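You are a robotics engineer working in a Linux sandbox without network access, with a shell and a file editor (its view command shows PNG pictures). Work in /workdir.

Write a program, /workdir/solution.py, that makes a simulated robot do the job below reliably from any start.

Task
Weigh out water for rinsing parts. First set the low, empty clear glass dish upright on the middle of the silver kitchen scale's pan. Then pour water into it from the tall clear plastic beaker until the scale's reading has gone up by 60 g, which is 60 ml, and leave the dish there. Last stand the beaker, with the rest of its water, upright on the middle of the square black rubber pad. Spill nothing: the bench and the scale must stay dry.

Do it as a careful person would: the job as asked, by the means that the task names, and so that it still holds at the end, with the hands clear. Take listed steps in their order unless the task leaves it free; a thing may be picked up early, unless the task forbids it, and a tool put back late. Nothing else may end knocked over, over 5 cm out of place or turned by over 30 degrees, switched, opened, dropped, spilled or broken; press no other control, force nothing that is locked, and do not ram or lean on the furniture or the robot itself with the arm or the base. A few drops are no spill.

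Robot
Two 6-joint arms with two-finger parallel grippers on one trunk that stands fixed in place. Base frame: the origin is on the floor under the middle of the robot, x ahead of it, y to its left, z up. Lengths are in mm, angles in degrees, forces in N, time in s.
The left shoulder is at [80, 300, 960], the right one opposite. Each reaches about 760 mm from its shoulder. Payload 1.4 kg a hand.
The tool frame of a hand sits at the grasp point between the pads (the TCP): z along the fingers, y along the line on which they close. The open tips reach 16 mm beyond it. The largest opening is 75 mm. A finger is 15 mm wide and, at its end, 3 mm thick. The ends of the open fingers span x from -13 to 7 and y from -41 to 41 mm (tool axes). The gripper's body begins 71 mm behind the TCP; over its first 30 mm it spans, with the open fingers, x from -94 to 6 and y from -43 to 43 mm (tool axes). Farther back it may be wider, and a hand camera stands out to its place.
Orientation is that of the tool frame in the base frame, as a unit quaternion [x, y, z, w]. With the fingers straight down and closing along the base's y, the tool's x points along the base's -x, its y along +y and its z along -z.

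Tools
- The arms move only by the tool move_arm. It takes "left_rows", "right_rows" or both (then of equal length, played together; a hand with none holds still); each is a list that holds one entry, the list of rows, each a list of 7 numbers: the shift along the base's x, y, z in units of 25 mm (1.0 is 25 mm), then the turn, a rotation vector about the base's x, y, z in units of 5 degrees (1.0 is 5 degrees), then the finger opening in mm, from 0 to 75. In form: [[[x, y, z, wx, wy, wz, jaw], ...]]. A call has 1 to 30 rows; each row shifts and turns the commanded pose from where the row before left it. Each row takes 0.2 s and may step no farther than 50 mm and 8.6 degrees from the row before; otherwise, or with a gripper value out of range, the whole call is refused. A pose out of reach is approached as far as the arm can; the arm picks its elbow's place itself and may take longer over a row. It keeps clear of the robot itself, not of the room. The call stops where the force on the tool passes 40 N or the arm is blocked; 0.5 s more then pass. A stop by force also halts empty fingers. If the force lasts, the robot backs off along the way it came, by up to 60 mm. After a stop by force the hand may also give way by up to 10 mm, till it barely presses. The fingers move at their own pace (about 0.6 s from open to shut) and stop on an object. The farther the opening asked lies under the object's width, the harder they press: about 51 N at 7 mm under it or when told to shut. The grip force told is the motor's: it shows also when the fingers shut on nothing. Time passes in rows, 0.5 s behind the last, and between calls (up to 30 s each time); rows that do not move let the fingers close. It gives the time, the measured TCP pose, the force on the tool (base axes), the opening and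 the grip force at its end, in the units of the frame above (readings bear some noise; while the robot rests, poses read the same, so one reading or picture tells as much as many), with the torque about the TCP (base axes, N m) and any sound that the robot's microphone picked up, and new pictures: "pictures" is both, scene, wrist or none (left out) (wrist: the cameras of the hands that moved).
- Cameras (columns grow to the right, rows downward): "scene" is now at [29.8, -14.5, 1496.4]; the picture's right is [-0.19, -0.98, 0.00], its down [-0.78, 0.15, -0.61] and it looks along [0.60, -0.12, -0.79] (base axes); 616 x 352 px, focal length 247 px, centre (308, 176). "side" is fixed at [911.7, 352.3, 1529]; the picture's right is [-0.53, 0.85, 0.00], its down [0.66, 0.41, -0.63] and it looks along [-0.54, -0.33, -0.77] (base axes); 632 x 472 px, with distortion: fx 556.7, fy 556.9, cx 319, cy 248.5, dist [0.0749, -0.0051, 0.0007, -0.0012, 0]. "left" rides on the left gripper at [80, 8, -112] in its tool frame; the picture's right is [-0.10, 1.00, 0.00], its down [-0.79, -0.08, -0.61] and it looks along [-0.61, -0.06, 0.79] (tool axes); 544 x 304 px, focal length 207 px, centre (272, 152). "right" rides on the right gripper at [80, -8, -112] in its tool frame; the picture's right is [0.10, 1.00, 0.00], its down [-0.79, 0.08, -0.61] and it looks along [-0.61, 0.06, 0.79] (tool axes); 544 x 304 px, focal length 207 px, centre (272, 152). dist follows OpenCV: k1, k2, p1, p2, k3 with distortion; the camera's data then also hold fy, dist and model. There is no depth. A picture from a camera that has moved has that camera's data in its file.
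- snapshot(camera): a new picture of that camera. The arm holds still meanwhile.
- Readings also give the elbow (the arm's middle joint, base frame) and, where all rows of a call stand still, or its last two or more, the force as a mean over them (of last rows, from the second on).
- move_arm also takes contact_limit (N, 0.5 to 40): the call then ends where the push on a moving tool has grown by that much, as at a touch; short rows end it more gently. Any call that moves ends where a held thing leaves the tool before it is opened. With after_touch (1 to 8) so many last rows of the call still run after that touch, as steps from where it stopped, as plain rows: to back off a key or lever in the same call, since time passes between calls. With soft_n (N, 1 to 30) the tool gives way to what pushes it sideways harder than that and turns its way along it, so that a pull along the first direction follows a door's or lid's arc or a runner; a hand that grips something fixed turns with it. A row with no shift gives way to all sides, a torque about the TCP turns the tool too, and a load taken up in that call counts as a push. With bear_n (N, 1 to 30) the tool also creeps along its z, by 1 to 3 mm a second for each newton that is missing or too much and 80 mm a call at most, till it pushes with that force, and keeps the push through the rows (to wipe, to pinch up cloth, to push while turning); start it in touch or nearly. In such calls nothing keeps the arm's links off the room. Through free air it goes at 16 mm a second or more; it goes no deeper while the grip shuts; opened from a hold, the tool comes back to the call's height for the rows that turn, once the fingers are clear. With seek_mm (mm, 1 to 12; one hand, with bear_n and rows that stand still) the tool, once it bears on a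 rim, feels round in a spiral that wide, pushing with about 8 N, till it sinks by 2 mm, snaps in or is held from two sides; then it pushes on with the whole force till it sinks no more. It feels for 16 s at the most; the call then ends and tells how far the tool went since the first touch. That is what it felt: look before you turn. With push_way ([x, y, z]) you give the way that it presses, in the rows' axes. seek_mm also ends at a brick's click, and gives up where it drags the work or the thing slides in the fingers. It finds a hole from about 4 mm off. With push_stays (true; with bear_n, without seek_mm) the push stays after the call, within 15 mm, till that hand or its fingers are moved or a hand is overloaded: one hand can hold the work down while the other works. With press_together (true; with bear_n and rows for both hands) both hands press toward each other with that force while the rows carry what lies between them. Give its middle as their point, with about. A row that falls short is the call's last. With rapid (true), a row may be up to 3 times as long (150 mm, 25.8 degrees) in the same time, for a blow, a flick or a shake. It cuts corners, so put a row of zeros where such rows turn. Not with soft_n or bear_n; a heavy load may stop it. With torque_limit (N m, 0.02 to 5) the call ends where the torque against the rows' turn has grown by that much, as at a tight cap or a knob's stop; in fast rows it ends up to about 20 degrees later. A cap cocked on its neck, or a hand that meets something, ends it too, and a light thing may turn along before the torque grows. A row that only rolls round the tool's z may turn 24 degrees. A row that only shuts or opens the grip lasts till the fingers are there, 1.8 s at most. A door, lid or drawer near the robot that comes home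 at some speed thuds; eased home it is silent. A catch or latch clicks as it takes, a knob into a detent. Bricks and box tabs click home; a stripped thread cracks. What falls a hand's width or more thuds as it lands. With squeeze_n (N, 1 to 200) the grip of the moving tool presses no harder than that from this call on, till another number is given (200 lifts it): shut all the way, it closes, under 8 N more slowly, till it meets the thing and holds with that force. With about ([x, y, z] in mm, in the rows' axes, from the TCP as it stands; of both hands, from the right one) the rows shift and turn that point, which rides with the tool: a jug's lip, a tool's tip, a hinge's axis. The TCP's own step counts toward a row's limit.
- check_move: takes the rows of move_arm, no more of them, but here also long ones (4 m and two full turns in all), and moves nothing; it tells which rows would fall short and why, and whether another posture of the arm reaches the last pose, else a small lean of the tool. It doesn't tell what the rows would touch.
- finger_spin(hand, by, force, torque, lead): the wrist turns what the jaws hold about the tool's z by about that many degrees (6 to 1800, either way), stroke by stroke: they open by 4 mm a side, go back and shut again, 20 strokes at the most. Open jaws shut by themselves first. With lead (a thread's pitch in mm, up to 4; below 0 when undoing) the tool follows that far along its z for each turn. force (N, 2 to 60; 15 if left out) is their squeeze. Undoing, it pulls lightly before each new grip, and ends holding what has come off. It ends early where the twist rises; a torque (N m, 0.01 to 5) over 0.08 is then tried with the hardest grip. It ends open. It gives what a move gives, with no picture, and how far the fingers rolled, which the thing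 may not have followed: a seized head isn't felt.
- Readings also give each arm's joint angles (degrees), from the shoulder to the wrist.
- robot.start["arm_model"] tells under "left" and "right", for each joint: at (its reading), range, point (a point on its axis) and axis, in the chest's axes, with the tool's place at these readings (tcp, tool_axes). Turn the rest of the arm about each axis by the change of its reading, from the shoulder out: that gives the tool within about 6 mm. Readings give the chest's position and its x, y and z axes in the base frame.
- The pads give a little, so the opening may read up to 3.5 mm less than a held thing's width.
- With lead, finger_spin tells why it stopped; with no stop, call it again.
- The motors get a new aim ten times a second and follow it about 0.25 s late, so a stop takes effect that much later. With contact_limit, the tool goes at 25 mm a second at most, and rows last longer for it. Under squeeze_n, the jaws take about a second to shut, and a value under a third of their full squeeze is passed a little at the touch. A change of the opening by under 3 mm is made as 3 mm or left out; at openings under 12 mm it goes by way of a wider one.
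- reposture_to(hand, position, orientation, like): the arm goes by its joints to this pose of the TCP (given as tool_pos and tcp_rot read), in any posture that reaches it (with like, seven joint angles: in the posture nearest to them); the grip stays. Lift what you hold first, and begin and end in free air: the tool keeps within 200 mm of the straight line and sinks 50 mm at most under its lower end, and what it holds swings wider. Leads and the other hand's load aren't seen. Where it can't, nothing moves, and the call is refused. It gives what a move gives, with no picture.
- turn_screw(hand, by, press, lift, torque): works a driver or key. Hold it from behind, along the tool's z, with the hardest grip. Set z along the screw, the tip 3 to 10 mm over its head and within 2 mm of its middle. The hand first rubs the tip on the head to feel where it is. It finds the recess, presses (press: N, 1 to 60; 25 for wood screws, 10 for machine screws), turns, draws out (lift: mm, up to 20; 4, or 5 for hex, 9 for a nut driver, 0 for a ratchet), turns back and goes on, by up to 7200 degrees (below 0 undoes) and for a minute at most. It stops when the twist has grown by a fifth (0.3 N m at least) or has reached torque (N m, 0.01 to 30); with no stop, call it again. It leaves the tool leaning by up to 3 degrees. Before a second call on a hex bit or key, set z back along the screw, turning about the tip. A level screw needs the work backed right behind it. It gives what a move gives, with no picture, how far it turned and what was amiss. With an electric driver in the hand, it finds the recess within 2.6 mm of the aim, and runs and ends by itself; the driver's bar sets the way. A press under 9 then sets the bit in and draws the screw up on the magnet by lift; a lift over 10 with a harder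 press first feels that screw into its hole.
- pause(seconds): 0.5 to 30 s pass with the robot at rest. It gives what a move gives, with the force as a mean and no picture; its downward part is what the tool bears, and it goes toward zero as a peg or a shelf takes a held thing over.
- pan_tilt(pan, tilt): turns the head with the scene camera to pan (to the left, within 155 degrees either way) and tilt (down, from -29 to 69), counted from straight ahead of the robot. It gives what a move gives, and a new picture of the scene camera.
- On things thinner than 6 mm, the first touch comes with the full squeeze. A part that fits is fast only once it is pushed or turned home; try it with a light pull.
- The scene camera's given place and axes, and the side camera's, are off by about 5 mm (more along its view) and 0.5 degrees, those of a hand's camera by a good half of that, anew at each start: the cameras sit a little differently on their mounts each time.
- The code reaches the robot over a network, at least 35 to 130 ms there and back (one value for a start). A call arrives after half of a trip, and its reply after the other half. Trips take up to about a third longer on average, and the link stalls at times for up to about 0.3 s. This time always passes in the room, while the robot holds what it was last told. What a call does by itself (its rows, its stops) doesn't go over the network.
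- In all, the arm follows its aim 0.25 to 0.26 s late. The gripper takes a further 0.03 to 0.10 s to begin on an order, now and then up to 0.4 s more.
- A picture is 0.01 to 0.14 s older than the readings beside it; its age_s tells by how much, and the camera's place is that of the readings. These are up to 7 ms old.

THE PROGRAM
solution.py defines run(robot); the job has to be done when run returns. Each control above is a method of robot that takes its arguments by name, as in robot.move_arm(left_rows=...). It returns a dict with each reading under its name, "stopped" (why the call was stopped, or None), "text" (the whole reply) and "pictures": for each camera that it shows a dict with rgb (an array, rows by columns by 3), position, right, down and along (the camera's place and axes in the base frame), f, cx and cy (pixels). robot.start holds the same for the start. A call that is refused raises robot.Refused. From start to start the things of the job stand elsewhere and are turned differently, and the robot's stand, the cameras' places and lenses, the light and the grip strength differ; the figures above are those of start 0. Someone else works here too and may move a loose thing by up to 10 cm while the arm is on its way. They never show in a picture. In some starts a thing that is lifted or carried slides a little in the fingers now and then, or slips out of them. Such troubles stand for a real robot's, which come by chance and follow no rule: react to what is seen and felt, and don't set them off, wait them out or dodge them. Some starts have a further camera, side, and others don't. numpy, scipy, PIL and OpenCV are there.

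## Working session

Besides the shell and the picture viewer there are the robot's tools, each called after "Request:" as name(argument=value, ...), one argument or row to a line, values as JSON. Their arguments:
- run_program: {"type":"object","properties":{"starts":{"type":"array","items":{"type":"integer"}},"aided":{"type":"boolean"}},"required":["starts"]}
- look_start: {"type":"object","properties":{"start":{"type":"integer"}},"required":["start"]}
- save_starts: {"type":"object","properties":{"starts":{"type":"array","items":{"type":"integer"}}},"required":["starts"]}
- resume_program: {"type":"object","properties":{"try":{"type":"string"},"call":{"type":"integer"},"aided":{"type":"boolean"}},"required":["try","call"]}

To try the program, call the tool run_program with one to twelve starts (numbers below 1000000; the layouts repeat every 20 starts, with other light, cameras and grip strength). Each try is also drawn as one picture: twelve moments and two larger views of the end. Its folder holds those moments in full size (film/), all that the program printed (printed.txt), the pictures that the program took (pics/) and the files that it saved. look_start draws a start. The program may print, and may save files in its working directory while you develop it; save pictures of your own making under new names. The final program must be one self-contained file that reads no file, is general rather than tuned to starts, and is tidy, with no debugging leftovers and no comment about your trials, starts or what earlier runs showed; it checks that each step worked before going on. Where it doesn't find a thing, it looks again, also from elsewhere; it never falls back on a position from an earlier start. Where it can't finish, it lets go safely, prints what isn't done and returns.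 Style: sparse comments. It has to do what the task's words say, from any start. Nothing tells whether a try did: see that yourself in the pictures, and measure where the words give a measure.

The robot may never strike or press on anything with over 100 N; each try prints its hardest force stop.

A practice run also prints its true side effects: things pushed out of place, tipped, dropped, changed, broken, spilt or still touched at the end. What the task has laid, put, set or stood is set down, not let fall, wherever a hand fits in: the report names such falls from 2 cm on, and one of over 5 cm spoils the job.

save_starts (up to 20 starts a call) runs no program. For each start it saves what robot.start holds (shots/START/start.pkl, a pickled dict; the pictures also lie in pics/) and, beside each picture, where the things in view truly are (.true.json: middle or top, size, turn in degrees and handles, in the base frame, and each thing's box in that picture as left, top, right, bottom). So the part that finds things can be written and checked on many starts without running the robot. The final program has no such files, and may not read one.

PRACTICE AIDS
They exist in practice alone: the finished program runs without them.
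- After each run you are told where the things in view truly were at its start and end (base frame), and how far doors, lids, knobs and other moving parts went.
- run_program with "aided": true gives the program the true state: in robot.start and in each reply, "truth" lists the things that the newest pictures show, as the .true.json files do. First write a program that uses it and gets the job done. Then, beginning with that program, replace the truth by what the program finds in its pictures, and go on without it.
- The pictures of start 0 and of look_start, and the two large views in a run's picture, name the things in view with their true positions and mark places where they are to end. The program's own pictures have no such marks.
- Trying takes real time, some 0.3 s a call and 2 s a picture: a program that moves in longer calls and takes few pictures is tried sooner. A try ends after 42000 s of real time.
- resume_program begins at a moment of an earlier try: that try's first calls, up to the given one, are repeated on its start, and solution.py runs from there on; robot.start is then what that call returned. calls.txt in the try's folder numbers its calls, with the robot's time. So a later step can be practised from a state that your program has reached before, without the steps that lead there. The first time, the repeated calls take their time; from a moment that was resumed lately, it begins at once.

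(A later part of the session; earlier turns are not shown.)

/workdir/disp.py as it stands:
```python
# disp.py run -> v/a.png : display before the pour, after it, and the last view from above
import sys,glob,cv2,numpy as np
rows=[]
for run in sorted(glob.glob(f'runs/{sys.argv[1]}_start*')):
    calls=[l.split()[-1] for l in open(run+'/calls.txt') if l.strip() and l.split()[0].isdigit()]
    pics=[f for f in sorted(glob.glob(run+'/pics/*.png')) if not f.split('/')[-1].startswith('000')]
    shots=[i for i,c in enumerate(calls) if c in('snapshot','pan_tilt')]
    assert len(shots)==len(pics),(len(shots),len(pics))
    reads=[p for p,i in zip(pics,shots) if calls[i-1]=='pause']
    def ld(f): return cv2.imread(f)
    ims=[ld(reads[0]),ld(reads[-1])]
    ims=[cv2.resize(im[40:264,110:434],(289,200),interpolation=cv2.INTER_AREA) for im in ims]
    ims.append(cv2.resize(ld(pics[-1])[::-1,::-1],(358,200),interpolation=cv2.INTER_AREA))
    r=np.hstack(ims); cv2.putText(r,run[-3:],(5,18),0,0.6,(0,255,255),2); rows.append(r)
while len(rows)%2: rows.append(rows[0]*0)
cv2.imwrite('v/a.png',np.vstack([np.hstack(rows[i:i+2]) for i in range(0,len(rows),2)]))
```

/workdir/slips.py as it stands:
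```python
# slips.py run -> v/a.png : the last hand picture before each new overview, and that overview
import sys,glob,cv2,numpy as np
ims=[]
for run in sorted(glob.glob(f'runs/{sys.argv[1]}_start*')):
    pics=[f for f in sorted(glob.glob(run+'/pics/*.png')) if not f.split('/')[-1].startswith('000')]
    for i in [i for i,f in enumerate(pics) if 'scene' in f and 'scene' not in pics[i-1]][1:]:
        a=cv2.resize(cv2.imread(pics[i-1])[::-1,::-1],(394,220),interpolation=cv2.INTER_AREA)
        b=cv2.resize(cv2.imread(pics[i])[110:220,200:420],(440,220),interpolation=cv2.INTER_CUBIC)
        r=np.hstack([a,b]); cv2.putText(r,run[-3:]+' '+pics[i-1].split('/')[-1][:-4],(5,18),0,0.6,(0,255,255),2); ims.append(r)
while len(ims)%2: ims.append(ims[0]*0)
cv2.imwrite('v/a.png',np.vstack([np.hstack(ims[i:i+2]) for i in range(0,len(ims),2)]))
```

View /workdir/v/b.png

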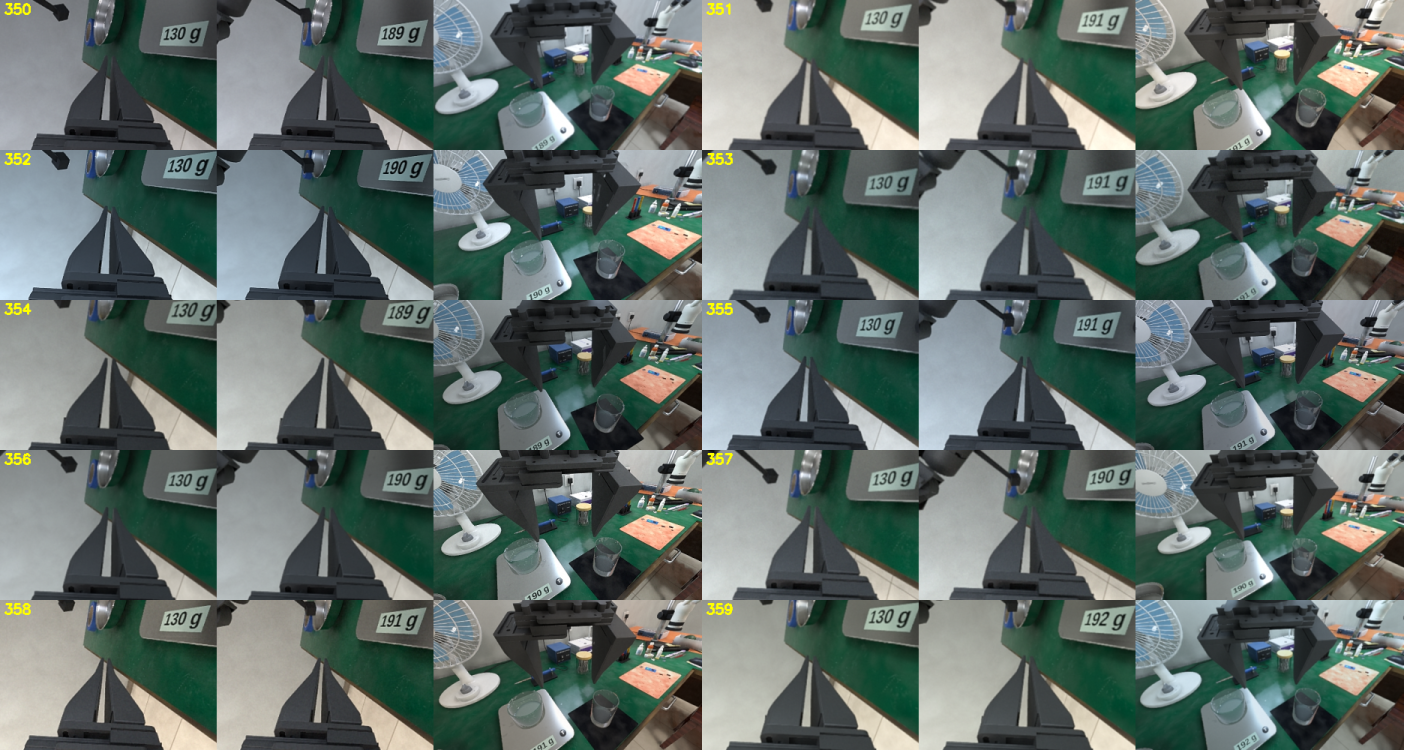

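View /workdir/v/a.png

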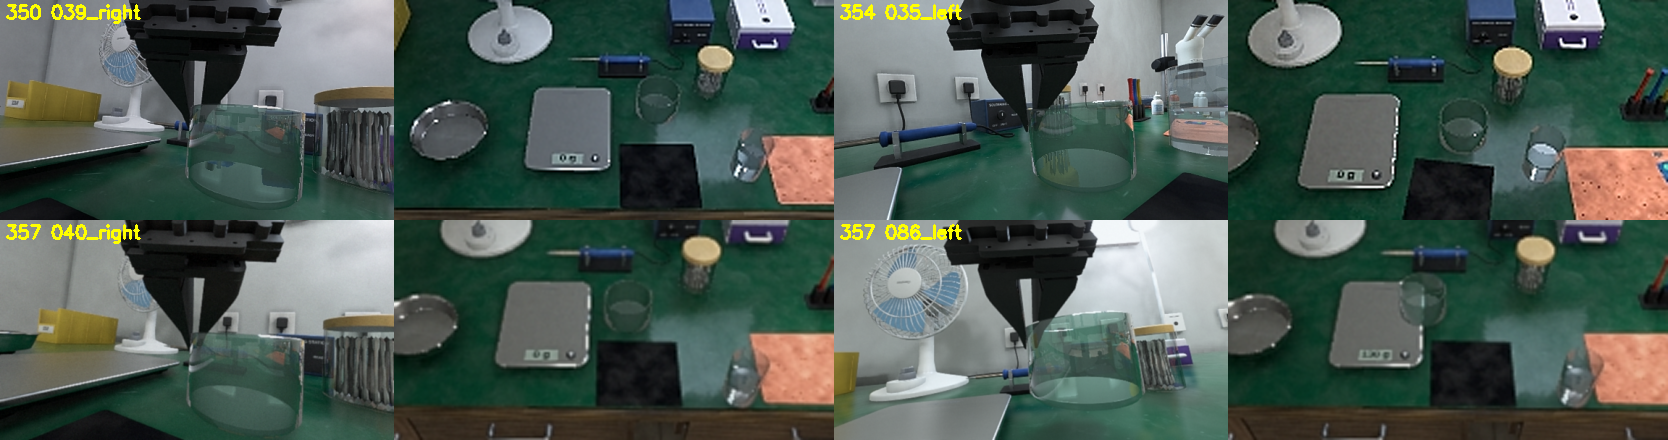

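Request:
run_program(
  starts=[340,341,342,343,344,345,346,347,348,349],
)

```text
start 340: the program ran to its end; ended at 260 s after 190 calls; force stops 0; side effects: none; picture: runs/034_start340/film.png
truly, at the start (base frame, mm): glass rinsing dish middle [640.0, -80.0, 790.0], turned -1.0 degrees; kitchen scale pan top [638.0, 80.0, 778.0], turned -90.0 degrees; plastic water beaker middle [496.0, -227.0, 808.0], turned 3.0 degrees; black rubber pad middle [510.0, -100.0, 760.0], turned 180.0 degrees; steel parts dish middle [590.0, 320.0, 781.0], turned 180.0 degrees; kitchen scale tare button middle [534.0, 25.0, 779.0], slid to -0.0 (shut 0.0, open 2.0); masking tape middle [570.0, 550.0, 772.0], turned 180.0 degrees
truly, at the end (base frame, mm): glass rinsing dish middle [642.0, 77.0, 808.0], turned 16.0 degrees; kitchen scale pan top [638.0, 80.0, 778.0], turned -90.0 degrees; plastic water beaker middle [512.0, -100.0, 809.0], turned 13.0 degrees; black rubber pad middle [510.0, -100.0, 760.0], turned 180.0 degrees; kitchen scale tare button middle [534.0, 25.0, 779.0], slid to -0.0 (shut 0.0, open 2.0); kitchen scale middle [620.0, 80.0, 769.0], turned -90.0 degrees; square processor chip middle [480.0, -525.0, 763.0], turned -172.0 degrees; black memory chip middle [502.0, -504.0, 763.0], turned -149.0 degrees; salmon soldering mat middle [525.0, -448.0, 761.0], turned 180.0 degrees; blue repaired board middle [550.0, -510.0, 764.0], turned -168.0 degrees; cut shield lid middle [590.0, -500.0, 763.0], turned -103.0 degrees; steel parts dish middle [590.0, 320.0, 781.0], turned 180.0 degrees; red precision screwdriver middle [697.0, -475.0, 819.0], turned 180.0 degrees; top bench drawer middle [629.0, 121.0, 646.0], slid to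 0.0 (shut 0.0, open 340.0); yellow oil bottle cap middle [584.0, -668.0, 828.0], turned 180.0 degrees; blue precision screwdriver middle [697.0, -503.0, 819.0], turned 180.0 degrees
truly, parts that move: kitchen scale tare button slides from 0 (shut) to 2 (open) mm: -0 at the start, -0 to -0 on the way, -0 at the end; top bench drawer slides from 0 (shut) to 340 (open) mm: 0 at the start, 0 to 0 on the way, 0 at the end; soldering heat knob turns from 0 (shut) to 90 (open) degrees: 0 at the start, 0 to 0 on the way, 0 at the end; desk fan speed dial turns from 0 (shut) to 120 (open) degrees: 0 at the start, 0 to 0 on the way, 0 at the end; middle bench drawer slides from 0 (shut) to 340 (open) mm: 0 at the start, 0 to 0 on the way, 0 at the end; desk fan vanes turns from 0 (shut) to 180 (open) degrees: -0 at the start, -0 to -0 on the way, -0 at the end; shallow bench drawer slides from 0 (shut) to 340 (open) mm: 0 at the start, 0 to 0 on the way, 0 at the end
Done: the reading went up by 61 g.

start 341: the program ran to its end; ended at 289 s after 209 calls; force stops 0; side effects: none; picture: runs/034_start341/film.png
truly, at the start (base frame, mm): glass rinsing dish middle [623.0, -22.0, 790.0], turned 177.0 degrees; kitchen scale pan top [588.0, 130.0, 778.0], turned -90.0 degrees; plastic water beaker middle [428.0, -225.0, 808.0], turned -150.0 degrees; black rubber pad middle [460.0, -50.0, 760.0], turned 180.0 degrees; kitchen scale tare button middle [484.0, 75.0, 779.0], slid to -0.0 (shut 0.0, open 2.0); salmon soldering mat middle [475.0, -398.0, 761.0], turned 180.0 degrees; kitchen scale middle [570.0, 130.0, 769.0], turned -90.0 degrees; tiny power chip middle [418.0, -450.0, 763.0], turned -126.0 degrees; black memory chip middle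 [452.0, -454.0, 763.0], turned -149.0 degrees; square processor chip middle [430.0, -475.0, 763.0], turned -172.0 degrees
truly, at the end (base frame, mm): glass rinsing dish middle [590.0, 132.0, 808.0], turned -178.0 degrees; kitchen scale pan top [588.0, 130.0, 778.0], turned -90.0 degrees; plastic water beaker middle [455.0, -49.0, 809.0], turned -127.0 degrees; black rubber pad middle [460.0, -50.0, 760.0], turned -180.0 degrees; kitchen scale tare button middle [484.0, 75.0, 779.0], slid to -0.0 (shut 0.0, open 2.0); kitchen scale middle [570.0, 130.0, 769.0], turned -90.0 degrees; tiny power chip middle [418.0, -450.0, 763.0], turned -126.0 degrees; black memory chip middle [452.0, -454.0, 763.0], turned -149.0 degrees; square processor chip middle [430.0, -475.0, 763.0], turned -172.0 degrees; salmon soldering mat middle [475.0, -398.0, 761.0], turned 180.0 degrees; blue repaired board middle [500.0, -460.0, 764.0], turned -168.0 degrees; red precision screwdriver middle [647.0, -425.0, 819.0], turned 180.0 degrees; blue precision screwdriver middle [647.0, -453.0, 819.0], turned 180.0 degrees; yellow precision screwdriver middle [647.0, -481.0, 819.0], turned 180.0 degrees; yellow oil bottle middle [534.0, -618.0, 786.0], turned 180.0 degrees; black driver stand middle [645.0, -450.0, 781.0], turned 180.0 degrees
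truly, parts that move: kitchen scale tare button slides from 0 (shut) to 2 (open) mm: -0 at the start, -0 to -0 on the way, -0 at the end; top bench drawer slides from 0 (shut) to 340 (open) mm: 0 at the start, 0 to 0 on the way, 0 at the end; soldering heat knob turns from 0 (shut) to 90 (open) degrees: 0 at the start, 0 to 0 on the way, 0 at the end; desk fan speed dial turns from 0 (shut) to 120 (open) degrees: 0 at the start, 0 to 0 on the way, 0 at the end; shallow bench drawer slides from 0 (shut) to 340 (open) mm: 0 at the start, 0 to 0 on the way, 0 at the end; desk fan vanes turns from 0 (shut) to 180 (open) degrees: -0 at the start, -0 to -0 on the way, -0 at the end; middle bench drawer slides from 0 (shut) to 340 (open) mm: 0 at the start, 0 to 0 on the way, 0 at the end
Done: the reading went up by 59 g.

start 342: the program ran to its end; ended at 348 s after 251 calls; force stops 0; side effects: none; picture: runs/034_start342/film.png
truly, at the start (base frame, mm): glass rinsing dish middle [676.0, -130.0, 790.0], turned 90.0 degrees; kitchen scale pan top [638.0, 80.0, 778.0], turned -90.0 degrees; plastic water beaker middle [543.0, -278.0, 808.0], turned -135.0 degrees; black rubber pad middle [499.0, -116.0, 760.0], turned -171.0 degrees; steel parts dish middle [590.0, 320.0, 781.0], turned 180.0 degrees; salmon soldering mat middle [525.0, -448.0, 761.0], turned 180.0 degrees; square processor chip middle [480.0, -525.0, 763.0], turned -172.0 degrees; kitchen scale tare button middle [534.0, 25.0, 779.0], slid to -0.0 (shut 0.0, open 2.0); masking tape middle [570.0, 550.0, 772.0], turned 180.0 degrees; blue repaired board middle [550.0, -510.0, 764.0], turned -168.0 degrees
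truly, at the end (base frame, mm): glass rinsing dish middle [641.0, 82.0, 808.0], turned 114.0 degrees; kitchen scale pan top [638.0, 80.0, 778.0], turned -90.0 degrees; plastic water beaker middle [498.0, -111.0, 809.0], turned -67.0 degrees; black rubber pad middle [499.0, -116.0, 760.0], turned -171.0 degrees; kitchen scale tare button middle [534.0, 25.0, 779.0], slid to -0.0 (shut 0.0, open 2.0); kitchen scale middle [620.0, 80.0, 769.0], turned -90.0 degrees; salmon soldering mat middle [525.0, -448.0, 761.0], turned 180.0 degrees; blue repaired board middle [550.0, -510.0, 764.0], turned -168.0 degrees; red precision screwdriver middle [697.0, -475.0, 819.0], turned 180.0 degrees; blue precision screwdriver middle [697.0, -503.0, 819.0], turned 180.0 degrees; steel parts dish middle [590.0, 320.0, 781.0], turned 180.0 degrees; yellow oil bottle cap middle [584.0, -668.0, 828.0], turned 180.0 degrees; yellow precision screwdriver middle [697.0, -531.0, 819.0], turned 180.0 degrees; top bench drawer middle [629.0, 121.0, 646.0], slid to 0.0 (shut 0.0, open 340.0); blue soldering iron middle [805.0, -2.0, 794.0], turned 180.0 degrees; black driver stand middle [695.0, -500.0, 781.0], turned 180.0 degrees
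truly, parts that move: kitchen scale tare button slides from 0 (shut) to 2 (open) mm: -0 at the start, -0 to -0 on the way, -0 at the end; top bench drawer slides from 0 (shut) to 340 (open) mm: 0 at the start, 0 to 0 on the way, 0 at the end; shallow bench drawer slides from 0 (shut) to 340 (open) mm: 0 at the start, 0 to 0 on the way, 0 at the end; soldering heat knob turns from 0 (shut) to 90 (open) degrees: 0 at the start, 0 to 0 on the way, 0 at the end; curing start key slides from 0 (shut) to 2 (open) mm: -0 at the start, -0 to -0 on the way, -0 at the end; middle bench drawer slides from 0 (shut) to 340 (open) mm: 0 at the start, 0 to 0 on the way, 0 at the end; desk fan speed dial turns from 0 (shut) to 120 (open) degrees: 0 at the start, 0 to 0 on the way, 0 at the end; desk fan vanes turns from 0 (shut) to 180 (open) degrees: -0 at the start, -0 to -0 on the way, -0 at the end
Looking again, since the right arm stopped: stopped in row 5 (right hand): the held thing left the tool; the commanded pose is now the measured one.
Done: the reading went up by 60 g.

start 343: the program ran to its end; ended at 317 s after 237 calls; force stops 0; side effects: none; picture: runs/034_start343/film.png
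truly, at the start (base frame, mm): glass rinsing dish middle [675.0, -37.0, 790.0], turned 72.0 degrees; kitchen scale pan top [638.0, 130.0, 778.0], turned -90.0 degrees; plastic water beaker middle [483.0, -185.0, 808.0], turned -21.0 degrees; black rubber pad middle [510.0, -50.0, 760.0], turned 180.0 degrees; kitchen scale tare button middle [534.0, 75.0, 779.0], slid to -0.0 (shut 0.0, open 2.0); salmon soldering mat middle [525.0, -398.0, 761.0], turned 180.0 degrees
truly, at the end (base frame, mm): glass rinsing dish middle [641.0, 131.0, 808.0], turned 76.0 degrees; kitchen scale pan top [638.0, 130.0, 778.0], turned -90.0 degrees; plastic water beaker middle [512.0, -53.0, 809.0], turned -11.0 degrees; black rubber pad middle [510.0, -50.0, 760.0], turned 180.0 degrees; kitchen scale tare button middle [534.0, 75.0, 779.0], slid to -0.0 (shut 0.0, open 2.0); kitchen scale middle [620.0, 130.0, 769.0], turned -90.0 degrees; salmon soldering mat middle [525.0, -398.0, 761.0], turned 180.0 degrees; blue repaired board middle [550.0, -460.0, 764.0], turned -168.0 degrees; yellow oil bottle cap middle [584.0, -618.0, 828.0], turned 180.0 degrees; red precision screwdriver middle [697.0, -425.0, 819.0], turned 180.0 degrees; blue precision screwdriver middle [697.0, -453.0, 819.0], turned 180.0 degrees; yellow precision screwdriver middle [697.0, -481.0, 819.0], turned 180.0 degrees; yellow oil bottle middle [584.0, -618.0, 786.0], turned 180.0 degrees; top bench drawer middle [629.0, 171.0, 646.0], slid to 0.0 (shut 0.0, open 340.0); steel parts dish middle [590.0, 370.0, 781.0], turned 180.0 degrees; blue soldering iron middle [805.0, 48.0, 794.0], turned 180.0 degrees
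truly, parts that move: kitchen scale tare button slides from 0 (shut) to 2 (open) mm: -0 at the start, -0 to -0 on the way, -0 at the end; top bench drawer slides from 0 (shut) to 340 (open) mm: 0 at the start, 0 to 0 on the way, 0 at the end; shallow bench drawer slides from 0 (shut) to 340 (open) mm: 0 at the start, 0 to 0 on the way, 0 at the end; soldering heat knob turns from 0 (shut) to 90 (open) degrees: 0 at the start, 0 to 0 on the way, 0 at the end; left mouse button slides from 0 (shut) to 1 (open) mm: -0 at the start, -0 to -0 on the way, -0 at the end; desk fan speed dial turns from 0 (shut) to 120 (open) degrees: 0 at the start, 0 to 0 on the way, 0 at the end; desk fan vanes turns from 0 (shut) to 180 (open) degrees: -0 at the start, -0 to -0 on the way, -0 at the end; middle bench drawer slides from 0 (shut) to 340 (open) mm: 0 at the start, 0 to 0 on the way, 0 at the end
Looking again, since the left arm stopped: stopped in row 4 (left hand): the held thing left the tool; the commanded pose is now the measured one.
Done: the reading went up by 62 g.

start 344: the program ran to its end; ended at 239 s after 186 calls; force stops 0; side effects: none; picture: runs/034_start344/film.png
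truly, at the start (base frame, mm): glass rinsing dish middle [640.0, -92.0, 790.0], turned -20.0 degrees; kitchen scale pan top [588.0, 80.0, 778.0], turned -90.0 degrees; plastic water beaker middle [416.0, -242.0, 808.0], turned 104.0 degrees; black rubber pad middle [460.0, -100.0, 760.0], turned 180.0 degrees; steel parts dish middle [540.0, 320.0, 781.0], turned 180.0 degrees; kitchen scale tare button middle [484.0, 25.0, 779.0], slid to -0.0 (shut 0.0, open 2.0); masking tape middle [520.0, 550.0, 772.0], turned 180.0 degrees; kitchen scale middle [570.0, 80.0, 769.0], turned -90.0 degrees; salmon soldering mat middle [475.0, -448.0, 761.0], turned 180.0 degrees
truly, at the end (base frame, mm): glass rinsing dish middle [588.0, 83.0, 808.0], turned -1.0 degrees; kitchen scale pan top [588.0, 80.0, 778.0], turned -90.0 degrees; plastic water beaker middle [458.0, -99.0, 809.0], turned 124.0 degrees; black rubber pad middle [460.0, -100.0, 760.0], turned 180.0 degrees; kitchen scale tare button middle [484.0, 25.0, 779.0], slid to -0.0 (shut 0.0, open 2.0); kitchen scale middle [570.0, 80.0, 769.0], turned -90.0 degrees; salmon soldering mat middle [475.0, -448.0, 761.0], turned 180.0 degrees; square processor chip middle [430.0, -525.0, 763.0], turned -172.0 degrees; blue repaired board middle [500.0, -510.0, 764.0], turned -168.0 degrees; cut shield lid middle [540.0, -500.0, 763.0], turned -103.0 degrees; red precision screwdriver middle [647.0, -475.0, 819.0], turned 180.0 degrees; blue precision screwdriver middle [647.0, -503.0, 819.0], turned 180.0 degrees; yellow precision screwdriver middle [647.0, -531.0, 819.0], turned 180.0 degrees; yellow oil bottle cap middle [534.0, -668.0, 828.0], turned 180.0 degrees; black driver stand middle [645.0, -500.0,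 781.0], turned 180.0 degrees; steel parts dish middle [540.0, 320.0, 781.0], turned 180.0 degrees
truly, parts that move: kitchen scale tare button slides from 0 (shut) to 2 (open) mm: -0 at the start, -0 to -0 on the way, -0 at the end; soldering heat knob turns from 0 (shut) to 90 (open) degrees: 0 at the start, 0 to 0 on the way, 0 at the end; top bench drawer slides from 0 (shut) to 340 (open) mm: 0 at the start, 0 to 0 on the way, 0 at the end; shallow bench drawer slides from 0 (shut) to 340 (open) mm: 0 at the start, 0 to 0 on the way, 0 at the end; desk fan speed dial turns from 0 (shut) to 120 (open) degrees: 0 at the start, 0 to 0 on the way, 0 at the end; desk fan vanes turns from 0 (shut) to 180 (open) degrees: -0 at the start, -0 to -0 on the way, -0 at the end; middle bench drawer slides from 0 (shut) to 340 (open) mm: 0 at the start, 0 to 0 on the way, 0 at the end
Done: the reading went up by 61 g.

start 345: the program ran to its end; ended at 244 s after 179 calls; force stops 0; side effects: none; picture: runs/034_start345/film.png
truly, at the start (base frame, mm): glass rinsing dish middle [677.0, -53.0, 790.0], turned -97.0 degrees; kitchen scale pan top [638.0, 130.0, 778.0], turned -90.0 degrees; plastic water beaker middle [575.0, -199.0, 808.0], turned -85.0 degrees; black rubber pad middle [498.0, -52.0, 760.0], turned -179.0 degrees; steel parts dish middle [590.0, 370.0, 781.0], turned 180.0 degrees; kitchen scale tare button middle [534.0, 75.0, 779.0], slid to -0.0 (shut 0.0, open 2.0); kitchen scale middle [620.0, 130.0, 769.0], turned -90.0 degrees
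truly, at the end (base frame, mm): glass rinsing dish middle [638.0, 132.0, 808.0], turned -122.0 degrees; kitchen scale pan top [638.0, 130.0, 778.0], turned -90.0 degrees; plastic water beaker middle [500.0, -53.0, 809.0], turned -86.0 degrees; black rubber pad middle [498.0, -52.0, 760.0], turned -179.0 degrees; kitchen scale tare button middle [534.0, 75.0, 779.0], slid to -0.0 (shut 0.0, open 2.0); kitchen scale middle [620.0, 130.0, 769.0], turned -90.0 degrees; salmon soldering mat middle [525.0, -398.0, 761.0], turned -180.0 degrees; blue repaired board middle [550.0, -460.0, 764.0], turned -168.0 degrees; yellow oil bottle cap middle [585.0, -618.0, 828.0], turned -180.0 degrees; red precision screwdriver middle [697.0, -424.0, 819.0], turned 180.0 degrees; blue precision screwdriver middle [697.0, -452.0, 819.0], turned 180.0 degrees; yellow precision screwdriver middle [697.0, -480.0, 819.0], turned 180.0 degrees; yellow oil bottle middle [585.0, -618.0, 786.0], turned -180.0 degrees; top bench drawer middle [629.0, 171.0, 646.0], slid to 0.0 (shut 0.0, open 340.0); steel parts dish middle [590.0, 370.0, 781.0], turned 180.0 degrees; blue soldering iron middle [805.0, 48.0, 794.0], turned 180.0 degrees
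truly, parts that move: kitchen scale tare button slides from 0 (shut) to 2 (open) mm: -0 at the start, -0 to -0 on the way, -0 at the end; top bench drawer slides from 0 (shut) to 340 (open) mm: 0 at the start, 0 to 0 on the way, 0 at the end; soldering heat knob turns from 0 (shut) to 90 (open) degrees: 0 at the start, 0 to 0 on the way, 0 at the end; left mouse button slides from 0 (shut) to 1 (open) mm: -0 at the start, -0 to -0 on the way, -0 at the end; desk fan speed dial turns from 0 (shut) to 120 (open) degrees: 0 at the start, 0 to 0 on the way, 0 at the end; desk fan vanes turns from 0 (shut) to 180 (open) degrees: -0 at the start, -0 to -0 on the way, -0 at the end; shallow bench drawer slides from 0 (shut) to 340 (open) mm: 0 at the start, 0 to 0 on the way, 0 at the end; middle bench drawer slides from 0 (shut) to 340 (open) mm: 0 at the start, 0 to 0 on the way, 0 at the end
Done: the reading went up by 60 g.

start 346: the program ran to its end; ended at 242 s after 181 calls; force stops 0; side effects: none; picture: runs/034_start346/film.png
truly, at the start (base frame, mm): glass rinsing dish middle [663.0, -77.0, 790.0], turned 169.0 degrees; kitchen scale pan top [638.0, 130.0, 778.0], turned -90.0 degrees; plastic water beaker middle [500.0, -230.0, 808.0], turned -62.0 degrees; black rubber pad middle [506.0, -63.0, 760.0], turned -91.0 degrees; kitchen scale tare button middle [534.0, 75.0, 779.0], slid to -0.0 (shut 0.0, open 2.0); kitchen scale middle [620.0, 130.0, 769.0], turned -90.0 degrees
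truly, at the end (base frame, mm): glass rinsing dish middle [636.0, 133.0, 808.0], turned 165.0 degrees; kitchen scale pan top [638.0, 130.0, 778.0], turned -90.0 degrees; plastic water beaker middle [502.0, -59.0, 809.0], turned -51.0 degrees; black rubber pad middle [506.0, -63.0, 760.0], turned -91.0 degrees; kitchen scale tare button middle [534.0, 75.0, 779.0], slid to -0.0 (shut 0.0, open 2.0); kitchen scale middle [620.0, 130.0, 769.0], turned -90.0 degrees; square processor chip middle [480.0, -475.0, 763.0], turned -172.0 degrees; salmon soldering mat middle [525.0, -398.0, 761.0], turned -180.0 degrees; blue repaired board middle [550.0, -460.0, 764.0], turned -168.0 degrees; cut shield lid middle [590.0, -450.0, 763.0], turned -103.0 degrees; yellow oil bottle cap middle [585.0, -618.0, 828.0], turned -180.0 degrees; red precision screwdriver middle [697.0, -424.0, 819.0], turned 180.0 degrees; blue precision screwdriver middle [697.0, -452.0, 819.0], turned 180.0 degrees; yellow precision screwdriver middle [697.0, -480.0, 819.0], turned 180.0 degrees; yellow oil bottle middle [585.0, -618.0, 786.0], turned -180.0 degrees; small shield plate middle [549.0, -623.0, 760.0], turned -180.0 degrees
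truly, parts that move: kitchen scale tare button slides from 0 (shut) to 2 (open) mm: -0 at the start, -0 to -0 on the way, -0 at the end; soldering heat knob turns from 0 (shut) to 90 (open) degrees: 0 at the start, 0 to 0 on the way, 0 at the end; top bench drawer slides from 0 (shut) to 340 (open) mm: 0 at the start, 0 to 0 on the way, 0 at the end; desk fan speed dial turns from 0 (shut) to 120 (open) degrees: 0 at the start, 0 to 0 on the way, 0 at the end; desk fan vanes turns from 0 (shut) to 180 (open) degrees: -0 at the start, -0 to -0 on the way, -0 at the end; shallow bench drawer slides from 0 (shut) to 340 (open) mm: 0 at the start, 0 to 0 on the way, 0 at the end; middle bench drawer slides from 0 (shut) to 340 (open) mm: 0 at the start, 0 to 0 on the way, 0 at the end
Done: the reading went up by 62 g.

start 347: the program ran to its end; ended at 259 s after 200 calls; force stops 0; side effects: none; picture: runs/034_start347/film.png
truly, at the start (base frame, mm): glass rinsing dish middle [678.0, 3.0, 790.0], turned 96.0 degrees; kitchen scale pan top [638.0, 180.0, 778.0], turned -90.0 degrees; plastic water beaker middle [547.0, -123.0, 808.0], turned -118.0 degrees; black rubber pad middle [510.0, 0.0, 760.0], turned 180.0 degrees; kitchen scale tare button middle [534.0, 125.0, 779.0], slid to -0.0 (shut 0.0, open 2.0)
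truly, at the end (base frame, mm): glass rinsing dish middle [636.0, 182.0, 808.0], turned 93.0 degrees; kitchen scale pan top [638.0, 180.0, 778.0], turned -90.0 degrees; plastic water beaker middle [509.0, 0.0, 809.0], turned -111.0 degrees; black rubber pad middle [510.0, 0.0, 760.0], turned 180.0 degrees; kitchen scale tare button middle [534.0, 125.0, 779.0], slid to -0.0 (shut 0.0, open 2.0); kitchen scale middle [620.0, 180.0, 769.0], turned -90.0 degrees; square processor chip middle [480.0, -425.0, 763.0], turned -172.0 degrees; salmon soldering mat middle [525.0, -348.0, 761.0], turned 180.0 degrees; blue repaired board middle [550.0, -410.0, 764.0], turned -168.0 degrees; yellow oil bottle cap middle [584.0, -568.0, 828.0], turned 180.0 degrees; cut shield lid middle [590.0, -400.0, 763.0], turned -103.0 degrees; yellow oil bottle middle [584.0, -568.0, 786.0], turned 180.0 degrees; amber flux bottle cap middle [599.0, -618.0, 820.0], turned 180.0 degrees; black computer mouse middle [423.0, -674.0, 777.0], turned 158.0 degrees; blue precision screwdriver middle [697.0, -403.0, 819.0], turned 180.0 degrees; yellow precision screwdriver middle [697.0, -431.0, 819.0], turned 180.0 degrees
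truly, parts that move: kitchen scale tare button slides from 0 (shut) to 2 (open) mm: -0 at the start, -0 to -0 on the way, -0 at the end; left mouse button slides from 0 (shut) to 1 (open) mm: -0 at the start, -0 to -0 on the way, -0 at the end; top bench drawer slides from 0 (shut) to 340 (open) mm: 0 at the start, 0 to 0 on the way, 0 at the end; soldering heat knob turns from 0 (shut) to 90 (open) degrees: 0 at the start, 0 to 0 on the way, 0 at the end; curing start key slides from 0 (shut) to 2 (open) mm: -0 at the start, -0 to -0 on the way, -0 at the end; desk fan speed dial turns from 0 (shut) to 120 (open) degrees: 0 at the start, 0 to 0 on the way, 0 at the end; desk fan vanes turns from 0 (shut) to 180 (open) degrees: -0 at the start, -0 to -0 on the way, -0 at the end; shallow bench drawer slides from 0 (shut) to 340 (open) mm: 0 at the start, 0 to 0 on the way, 0 at the end
Done: the reading went up by 61 g.

start 348: the program ran to its end; ended at 245 s after 183 calls; force stops 0; side effects: none; picture: runs/034_start348/film.png
truly, at the start (base frame, mm): glass rinsing dish middle [686.0, -64.0, 790.0], turned -82.0 degrees; kitchen scale pan top [638.0, 130.0, 778.0], turned -90.0 degrees; plastic water beaker middle [484.0, -195.0, 808.0], turned -97.0 degrees; black rubber pad middle [510.0, -50.0, 760.0], turned 180.0 degrees; steel parts dish middle [590.0, 370.0, 781.0], turned 180.0 degrees; kitchen scale tare button middle [534.0, 75.0, 779.0], slid to -0.0 (shut 0.0, open 2.0); salmon soldering mat middle [525.0, -398.0, 761.0], turned 180.0 degrees; kitchen scale middle [620.0, 130.0, 769.0], turned -90.0 degrees; black memory chip middle [502.0, -454.0, 763.0], turned -149.0 degrees
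truly, at the end (base frame, mm): glass rinsing dish middle [638.0, 132.0, 808.0], turned -93.0 degrees; kitchen scale pan top [638.0, 130.0, 778.0], turned -90.0 degrees; plastic water beaker middle [505.0, -47.0, 809.0], turned -85.0 degrees; black rubber pad middle [510.0, -50.0, 760.0], turned 180.0 degrees; kitchen scale tare button middle [534.0, 75.0, 779.0], slid to -0.0 (shut 0.0, open 2.0); kitchen scale middle [620.0, 130.0, 769.0], turned -90.0 degrees; square processor chip middle [480.0, -475.0, 763.0], turned -172.0 degrees; black memory chip middle [502.0, -454.0, 763.0], turned -149.0 degrees; salmon soldering mat middle [525.0, -398.0, 761.0], turned 180.0 degrees; blue repaired board middle [550.0, -460.0, 764.0], turned -168.0 degrees; cut shield lid middle [590.0, -450.0, 763.0], turned -103.0 degrees; yellow oil bottle cap middle [584.0, -618.0, 828.0], turned 180.0 degrees; red precision screwdriver middle [697.0, -425.0, 819.0], turned 180.0 degrees; blue precision screwdriver middle [697.0, -453.0, 819.0], turned 180.0 degrees; yellow oil bottle middle [584.0, -618.0, 786.0], turned 180.0 degrees; yellow precision screwdriver middle [697.0, -481.0, 819.0], turned 180.0 degrees
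truly, parts that move: kitchen scale tare button slides from 0 (shut) to 2 (open) mm: -0 at the start, -0 to -0 on the way, -0 at the end; soldering heat knob turns from 0 (shut) to 90 (open) degrees: 0 at the start, 0 to 0 on the way, 0 at the end; top bench drawer slides from 0 (shut) to 340 (open) mm: 0 at the start, 0 to 0 on the way, 0 at the end; desk fan speed dial turns from 0 (shut) to 120 (open) degrees: 0 at the start, 0 to 0 on the way, 0 at the end; desk fan vanes turns from 0 (shut) to 180 (open) degrees: -0 at the start, -0 to -0 on the way, -0 at the end; shallow bench drawer slides from 0 (shut) to 340 (open) mm: 0 at the start, 0 to 0 on the way, 0 at the end; middle bench drawer slides from 0 (shut) to 340 (open) mm: 0 at the start, 0 to 0 on the way, 0 at the end
Done: the reading went up by 61 g.

start 349: the program ran to its end; ended at 255 s after 194 calls; force stops 0; side effects: none; picture: runs/034_start349/film.png
truly, at the start (base frame, mm): glass rinsing dish middle [675.0, -31.0, 790.0], turned -103.0 degrees; kitchen scale pan top [638.0, 130.0, 778.0], turned -90.0 degrees; plastic water beaker middle [528.0, -217.0, 808.0], turned 18.0 degrees; black rubber pad middle [510.0, -50.0, 760.0], turned 180.0 degrees; steel parts dish middle [590.0, 370.0, 781.0], turned 180.0 degrees; kitchen scale tare button middle [534.0, 75.0, 779.0], slid to -0.0 (shut 0.0, open 2.0); salmon soldering mat middle [525.0, -398.0, 761.0], turned 180.0 degrees; kitchen scale middle [620.0, 130.0, 769.0], turned -90.0 degrees
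truly, at the end (base frame, mm): glass rinsing dish middle [645.0, 132.0, 808.0], turned -90.0 degrees; kitchen scale pan top [638.0, 130.0, 778.0], turned -90.0 degrees; plastic water beaker middle [508.0, -49.0, 809.0], turned 32.0 degrees; black rubber pad middle [510.0, -50.0, 760.0], turned 180.0 degrees; kitchen scale tare button middle [534.0, 75.0, 779.0], slid to -0.0 (shut 0.0, open 2.0); kitchen scale middle [620.0, 130.0, 769.0], turned -90.0 degrees; square processor chip middle [480.0, -475.0, 763.0], turned -172.0 degrees; black memory chip middle [502.0, -454.0, 763.0], turned -149.0 degrees; salmon soldering mat middle [525.0, -398.0, 761.0], turned 180.0 degrees; blue repaired board middle [550.0, -460.0, 764.0], turned -168.0 degrees; cut shield lid middle [590.0, -450.0, 763.0], turned -103.0 degrees; yellow oil bottle cap middle [584.0, -618.0, 828.0], turned 180.0 degrees; red precision screwdriver middle [697.0, -425.0, 819.0], turned 180.0 degrees; blue precision screwdriver middle [697.0, -453.0, 819.0], turned 180.0 degrees; yellow oil bottle middle [584.0, -618.0, 786.0], turned 180.0 degrees; yellow precision screwdriver middle [697.0, -481.0, 819.0], turned 180.0 degrees
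truly, parts that move: kitchen scale tare button slides from 0 (shut) to 2 (open) mm: -0 at the start, -0 to -0 on the way, -0 at the end; soldering heat knob turns from 0 (shut) to 90 (open) degrees: 0 at the start, 0 to 0 on the way, 0 at the end; top bench drawer slides from 0 (shut) to 340 (open) mm: 0 at the start, 0 to 0 on the way, 0 at the end; desk fan speed dial turns from 0 (shut) to 120 (open) degrees: 0 at the start, 0 to 0 on the way, 0 at the end; shallow bench drawer slides from 0 (shut) to 340 (open) mm: 0 at the start, 0 to 0 on the way, 0 at the end; desk fan vanes turns from 0 (shut) to 180 (open) degrees: -0 at the start, -0 to -0 on the way, -0 at the end; middle bench drawer slides from 0 (shut) to 340 (open) mm: 0 at the start, 0 to 0 on the way, 0 at the end
Done: the reading went up by 61 g.
```

```bash
cd /workdir && python3 disp.py 034 && python3 -c "
import cv2; a=cv2.imread('v/a.png'); cv2.imwrite('v/b.png',cv2.resize(a,None,fx=.7,fy=.7,interpolation=cv2.INTER_AREA))"; python3 slips.py 034; cmp solution.py final.py && cmp solution.py runs/034_start349/solution.py && cmp solution.py runs/033_start350/solution.py && echo "tested file is the final file"; grep -nE "open\(|pickle|truth|dbg|imread|np\.load|[Tt]rial|start [0-9]" solution.py; grep -n "^import\|^from\|print(" solution.py; wc -l solution.py
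```

```text
tested file is the final file
2:import contextlib
3:import itertools
4:from collections import namedtuple
6:import cv2
7:import numpy as np
8:from scipy.spatial.transform import Rotation
1327:                print(f"Looking again, since {trouble}.")
1350:        print(f"Giving up, since {reason}.")
1354:    print(f"Not done: {'; '.join(undone)}." if undone else f"Done: the reading went up by {job.poured} g.")
1354 solution.py
```

View /workdir/v/b.png

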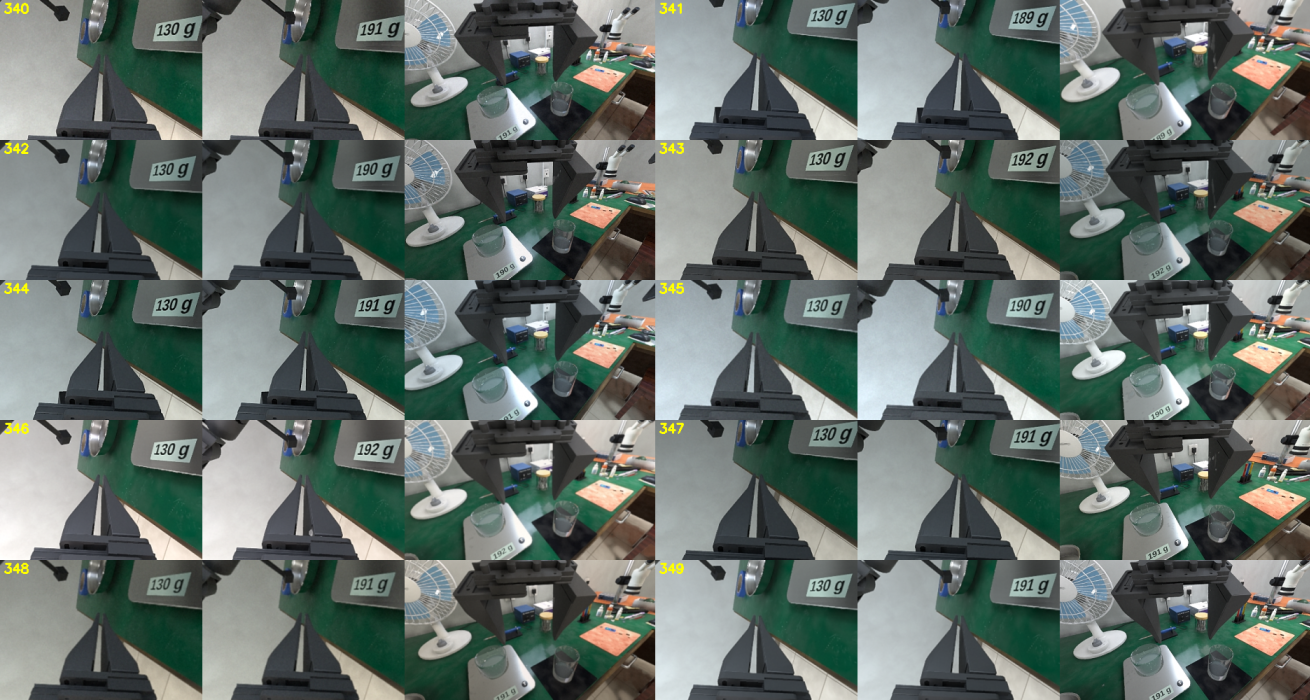

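View /workdir/v/a.png

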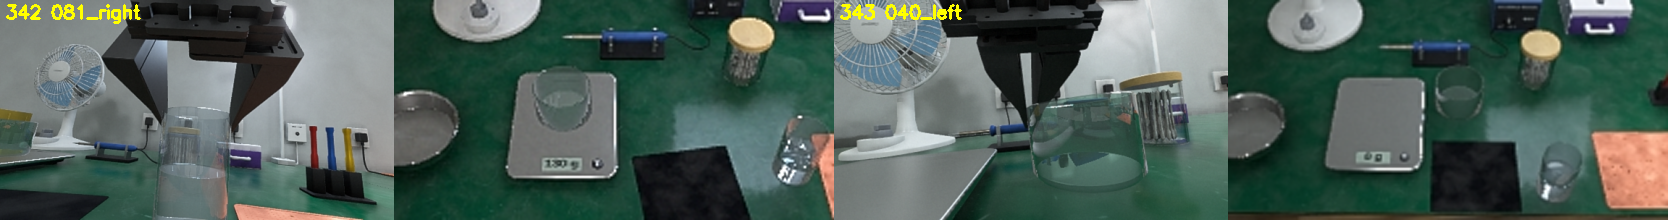

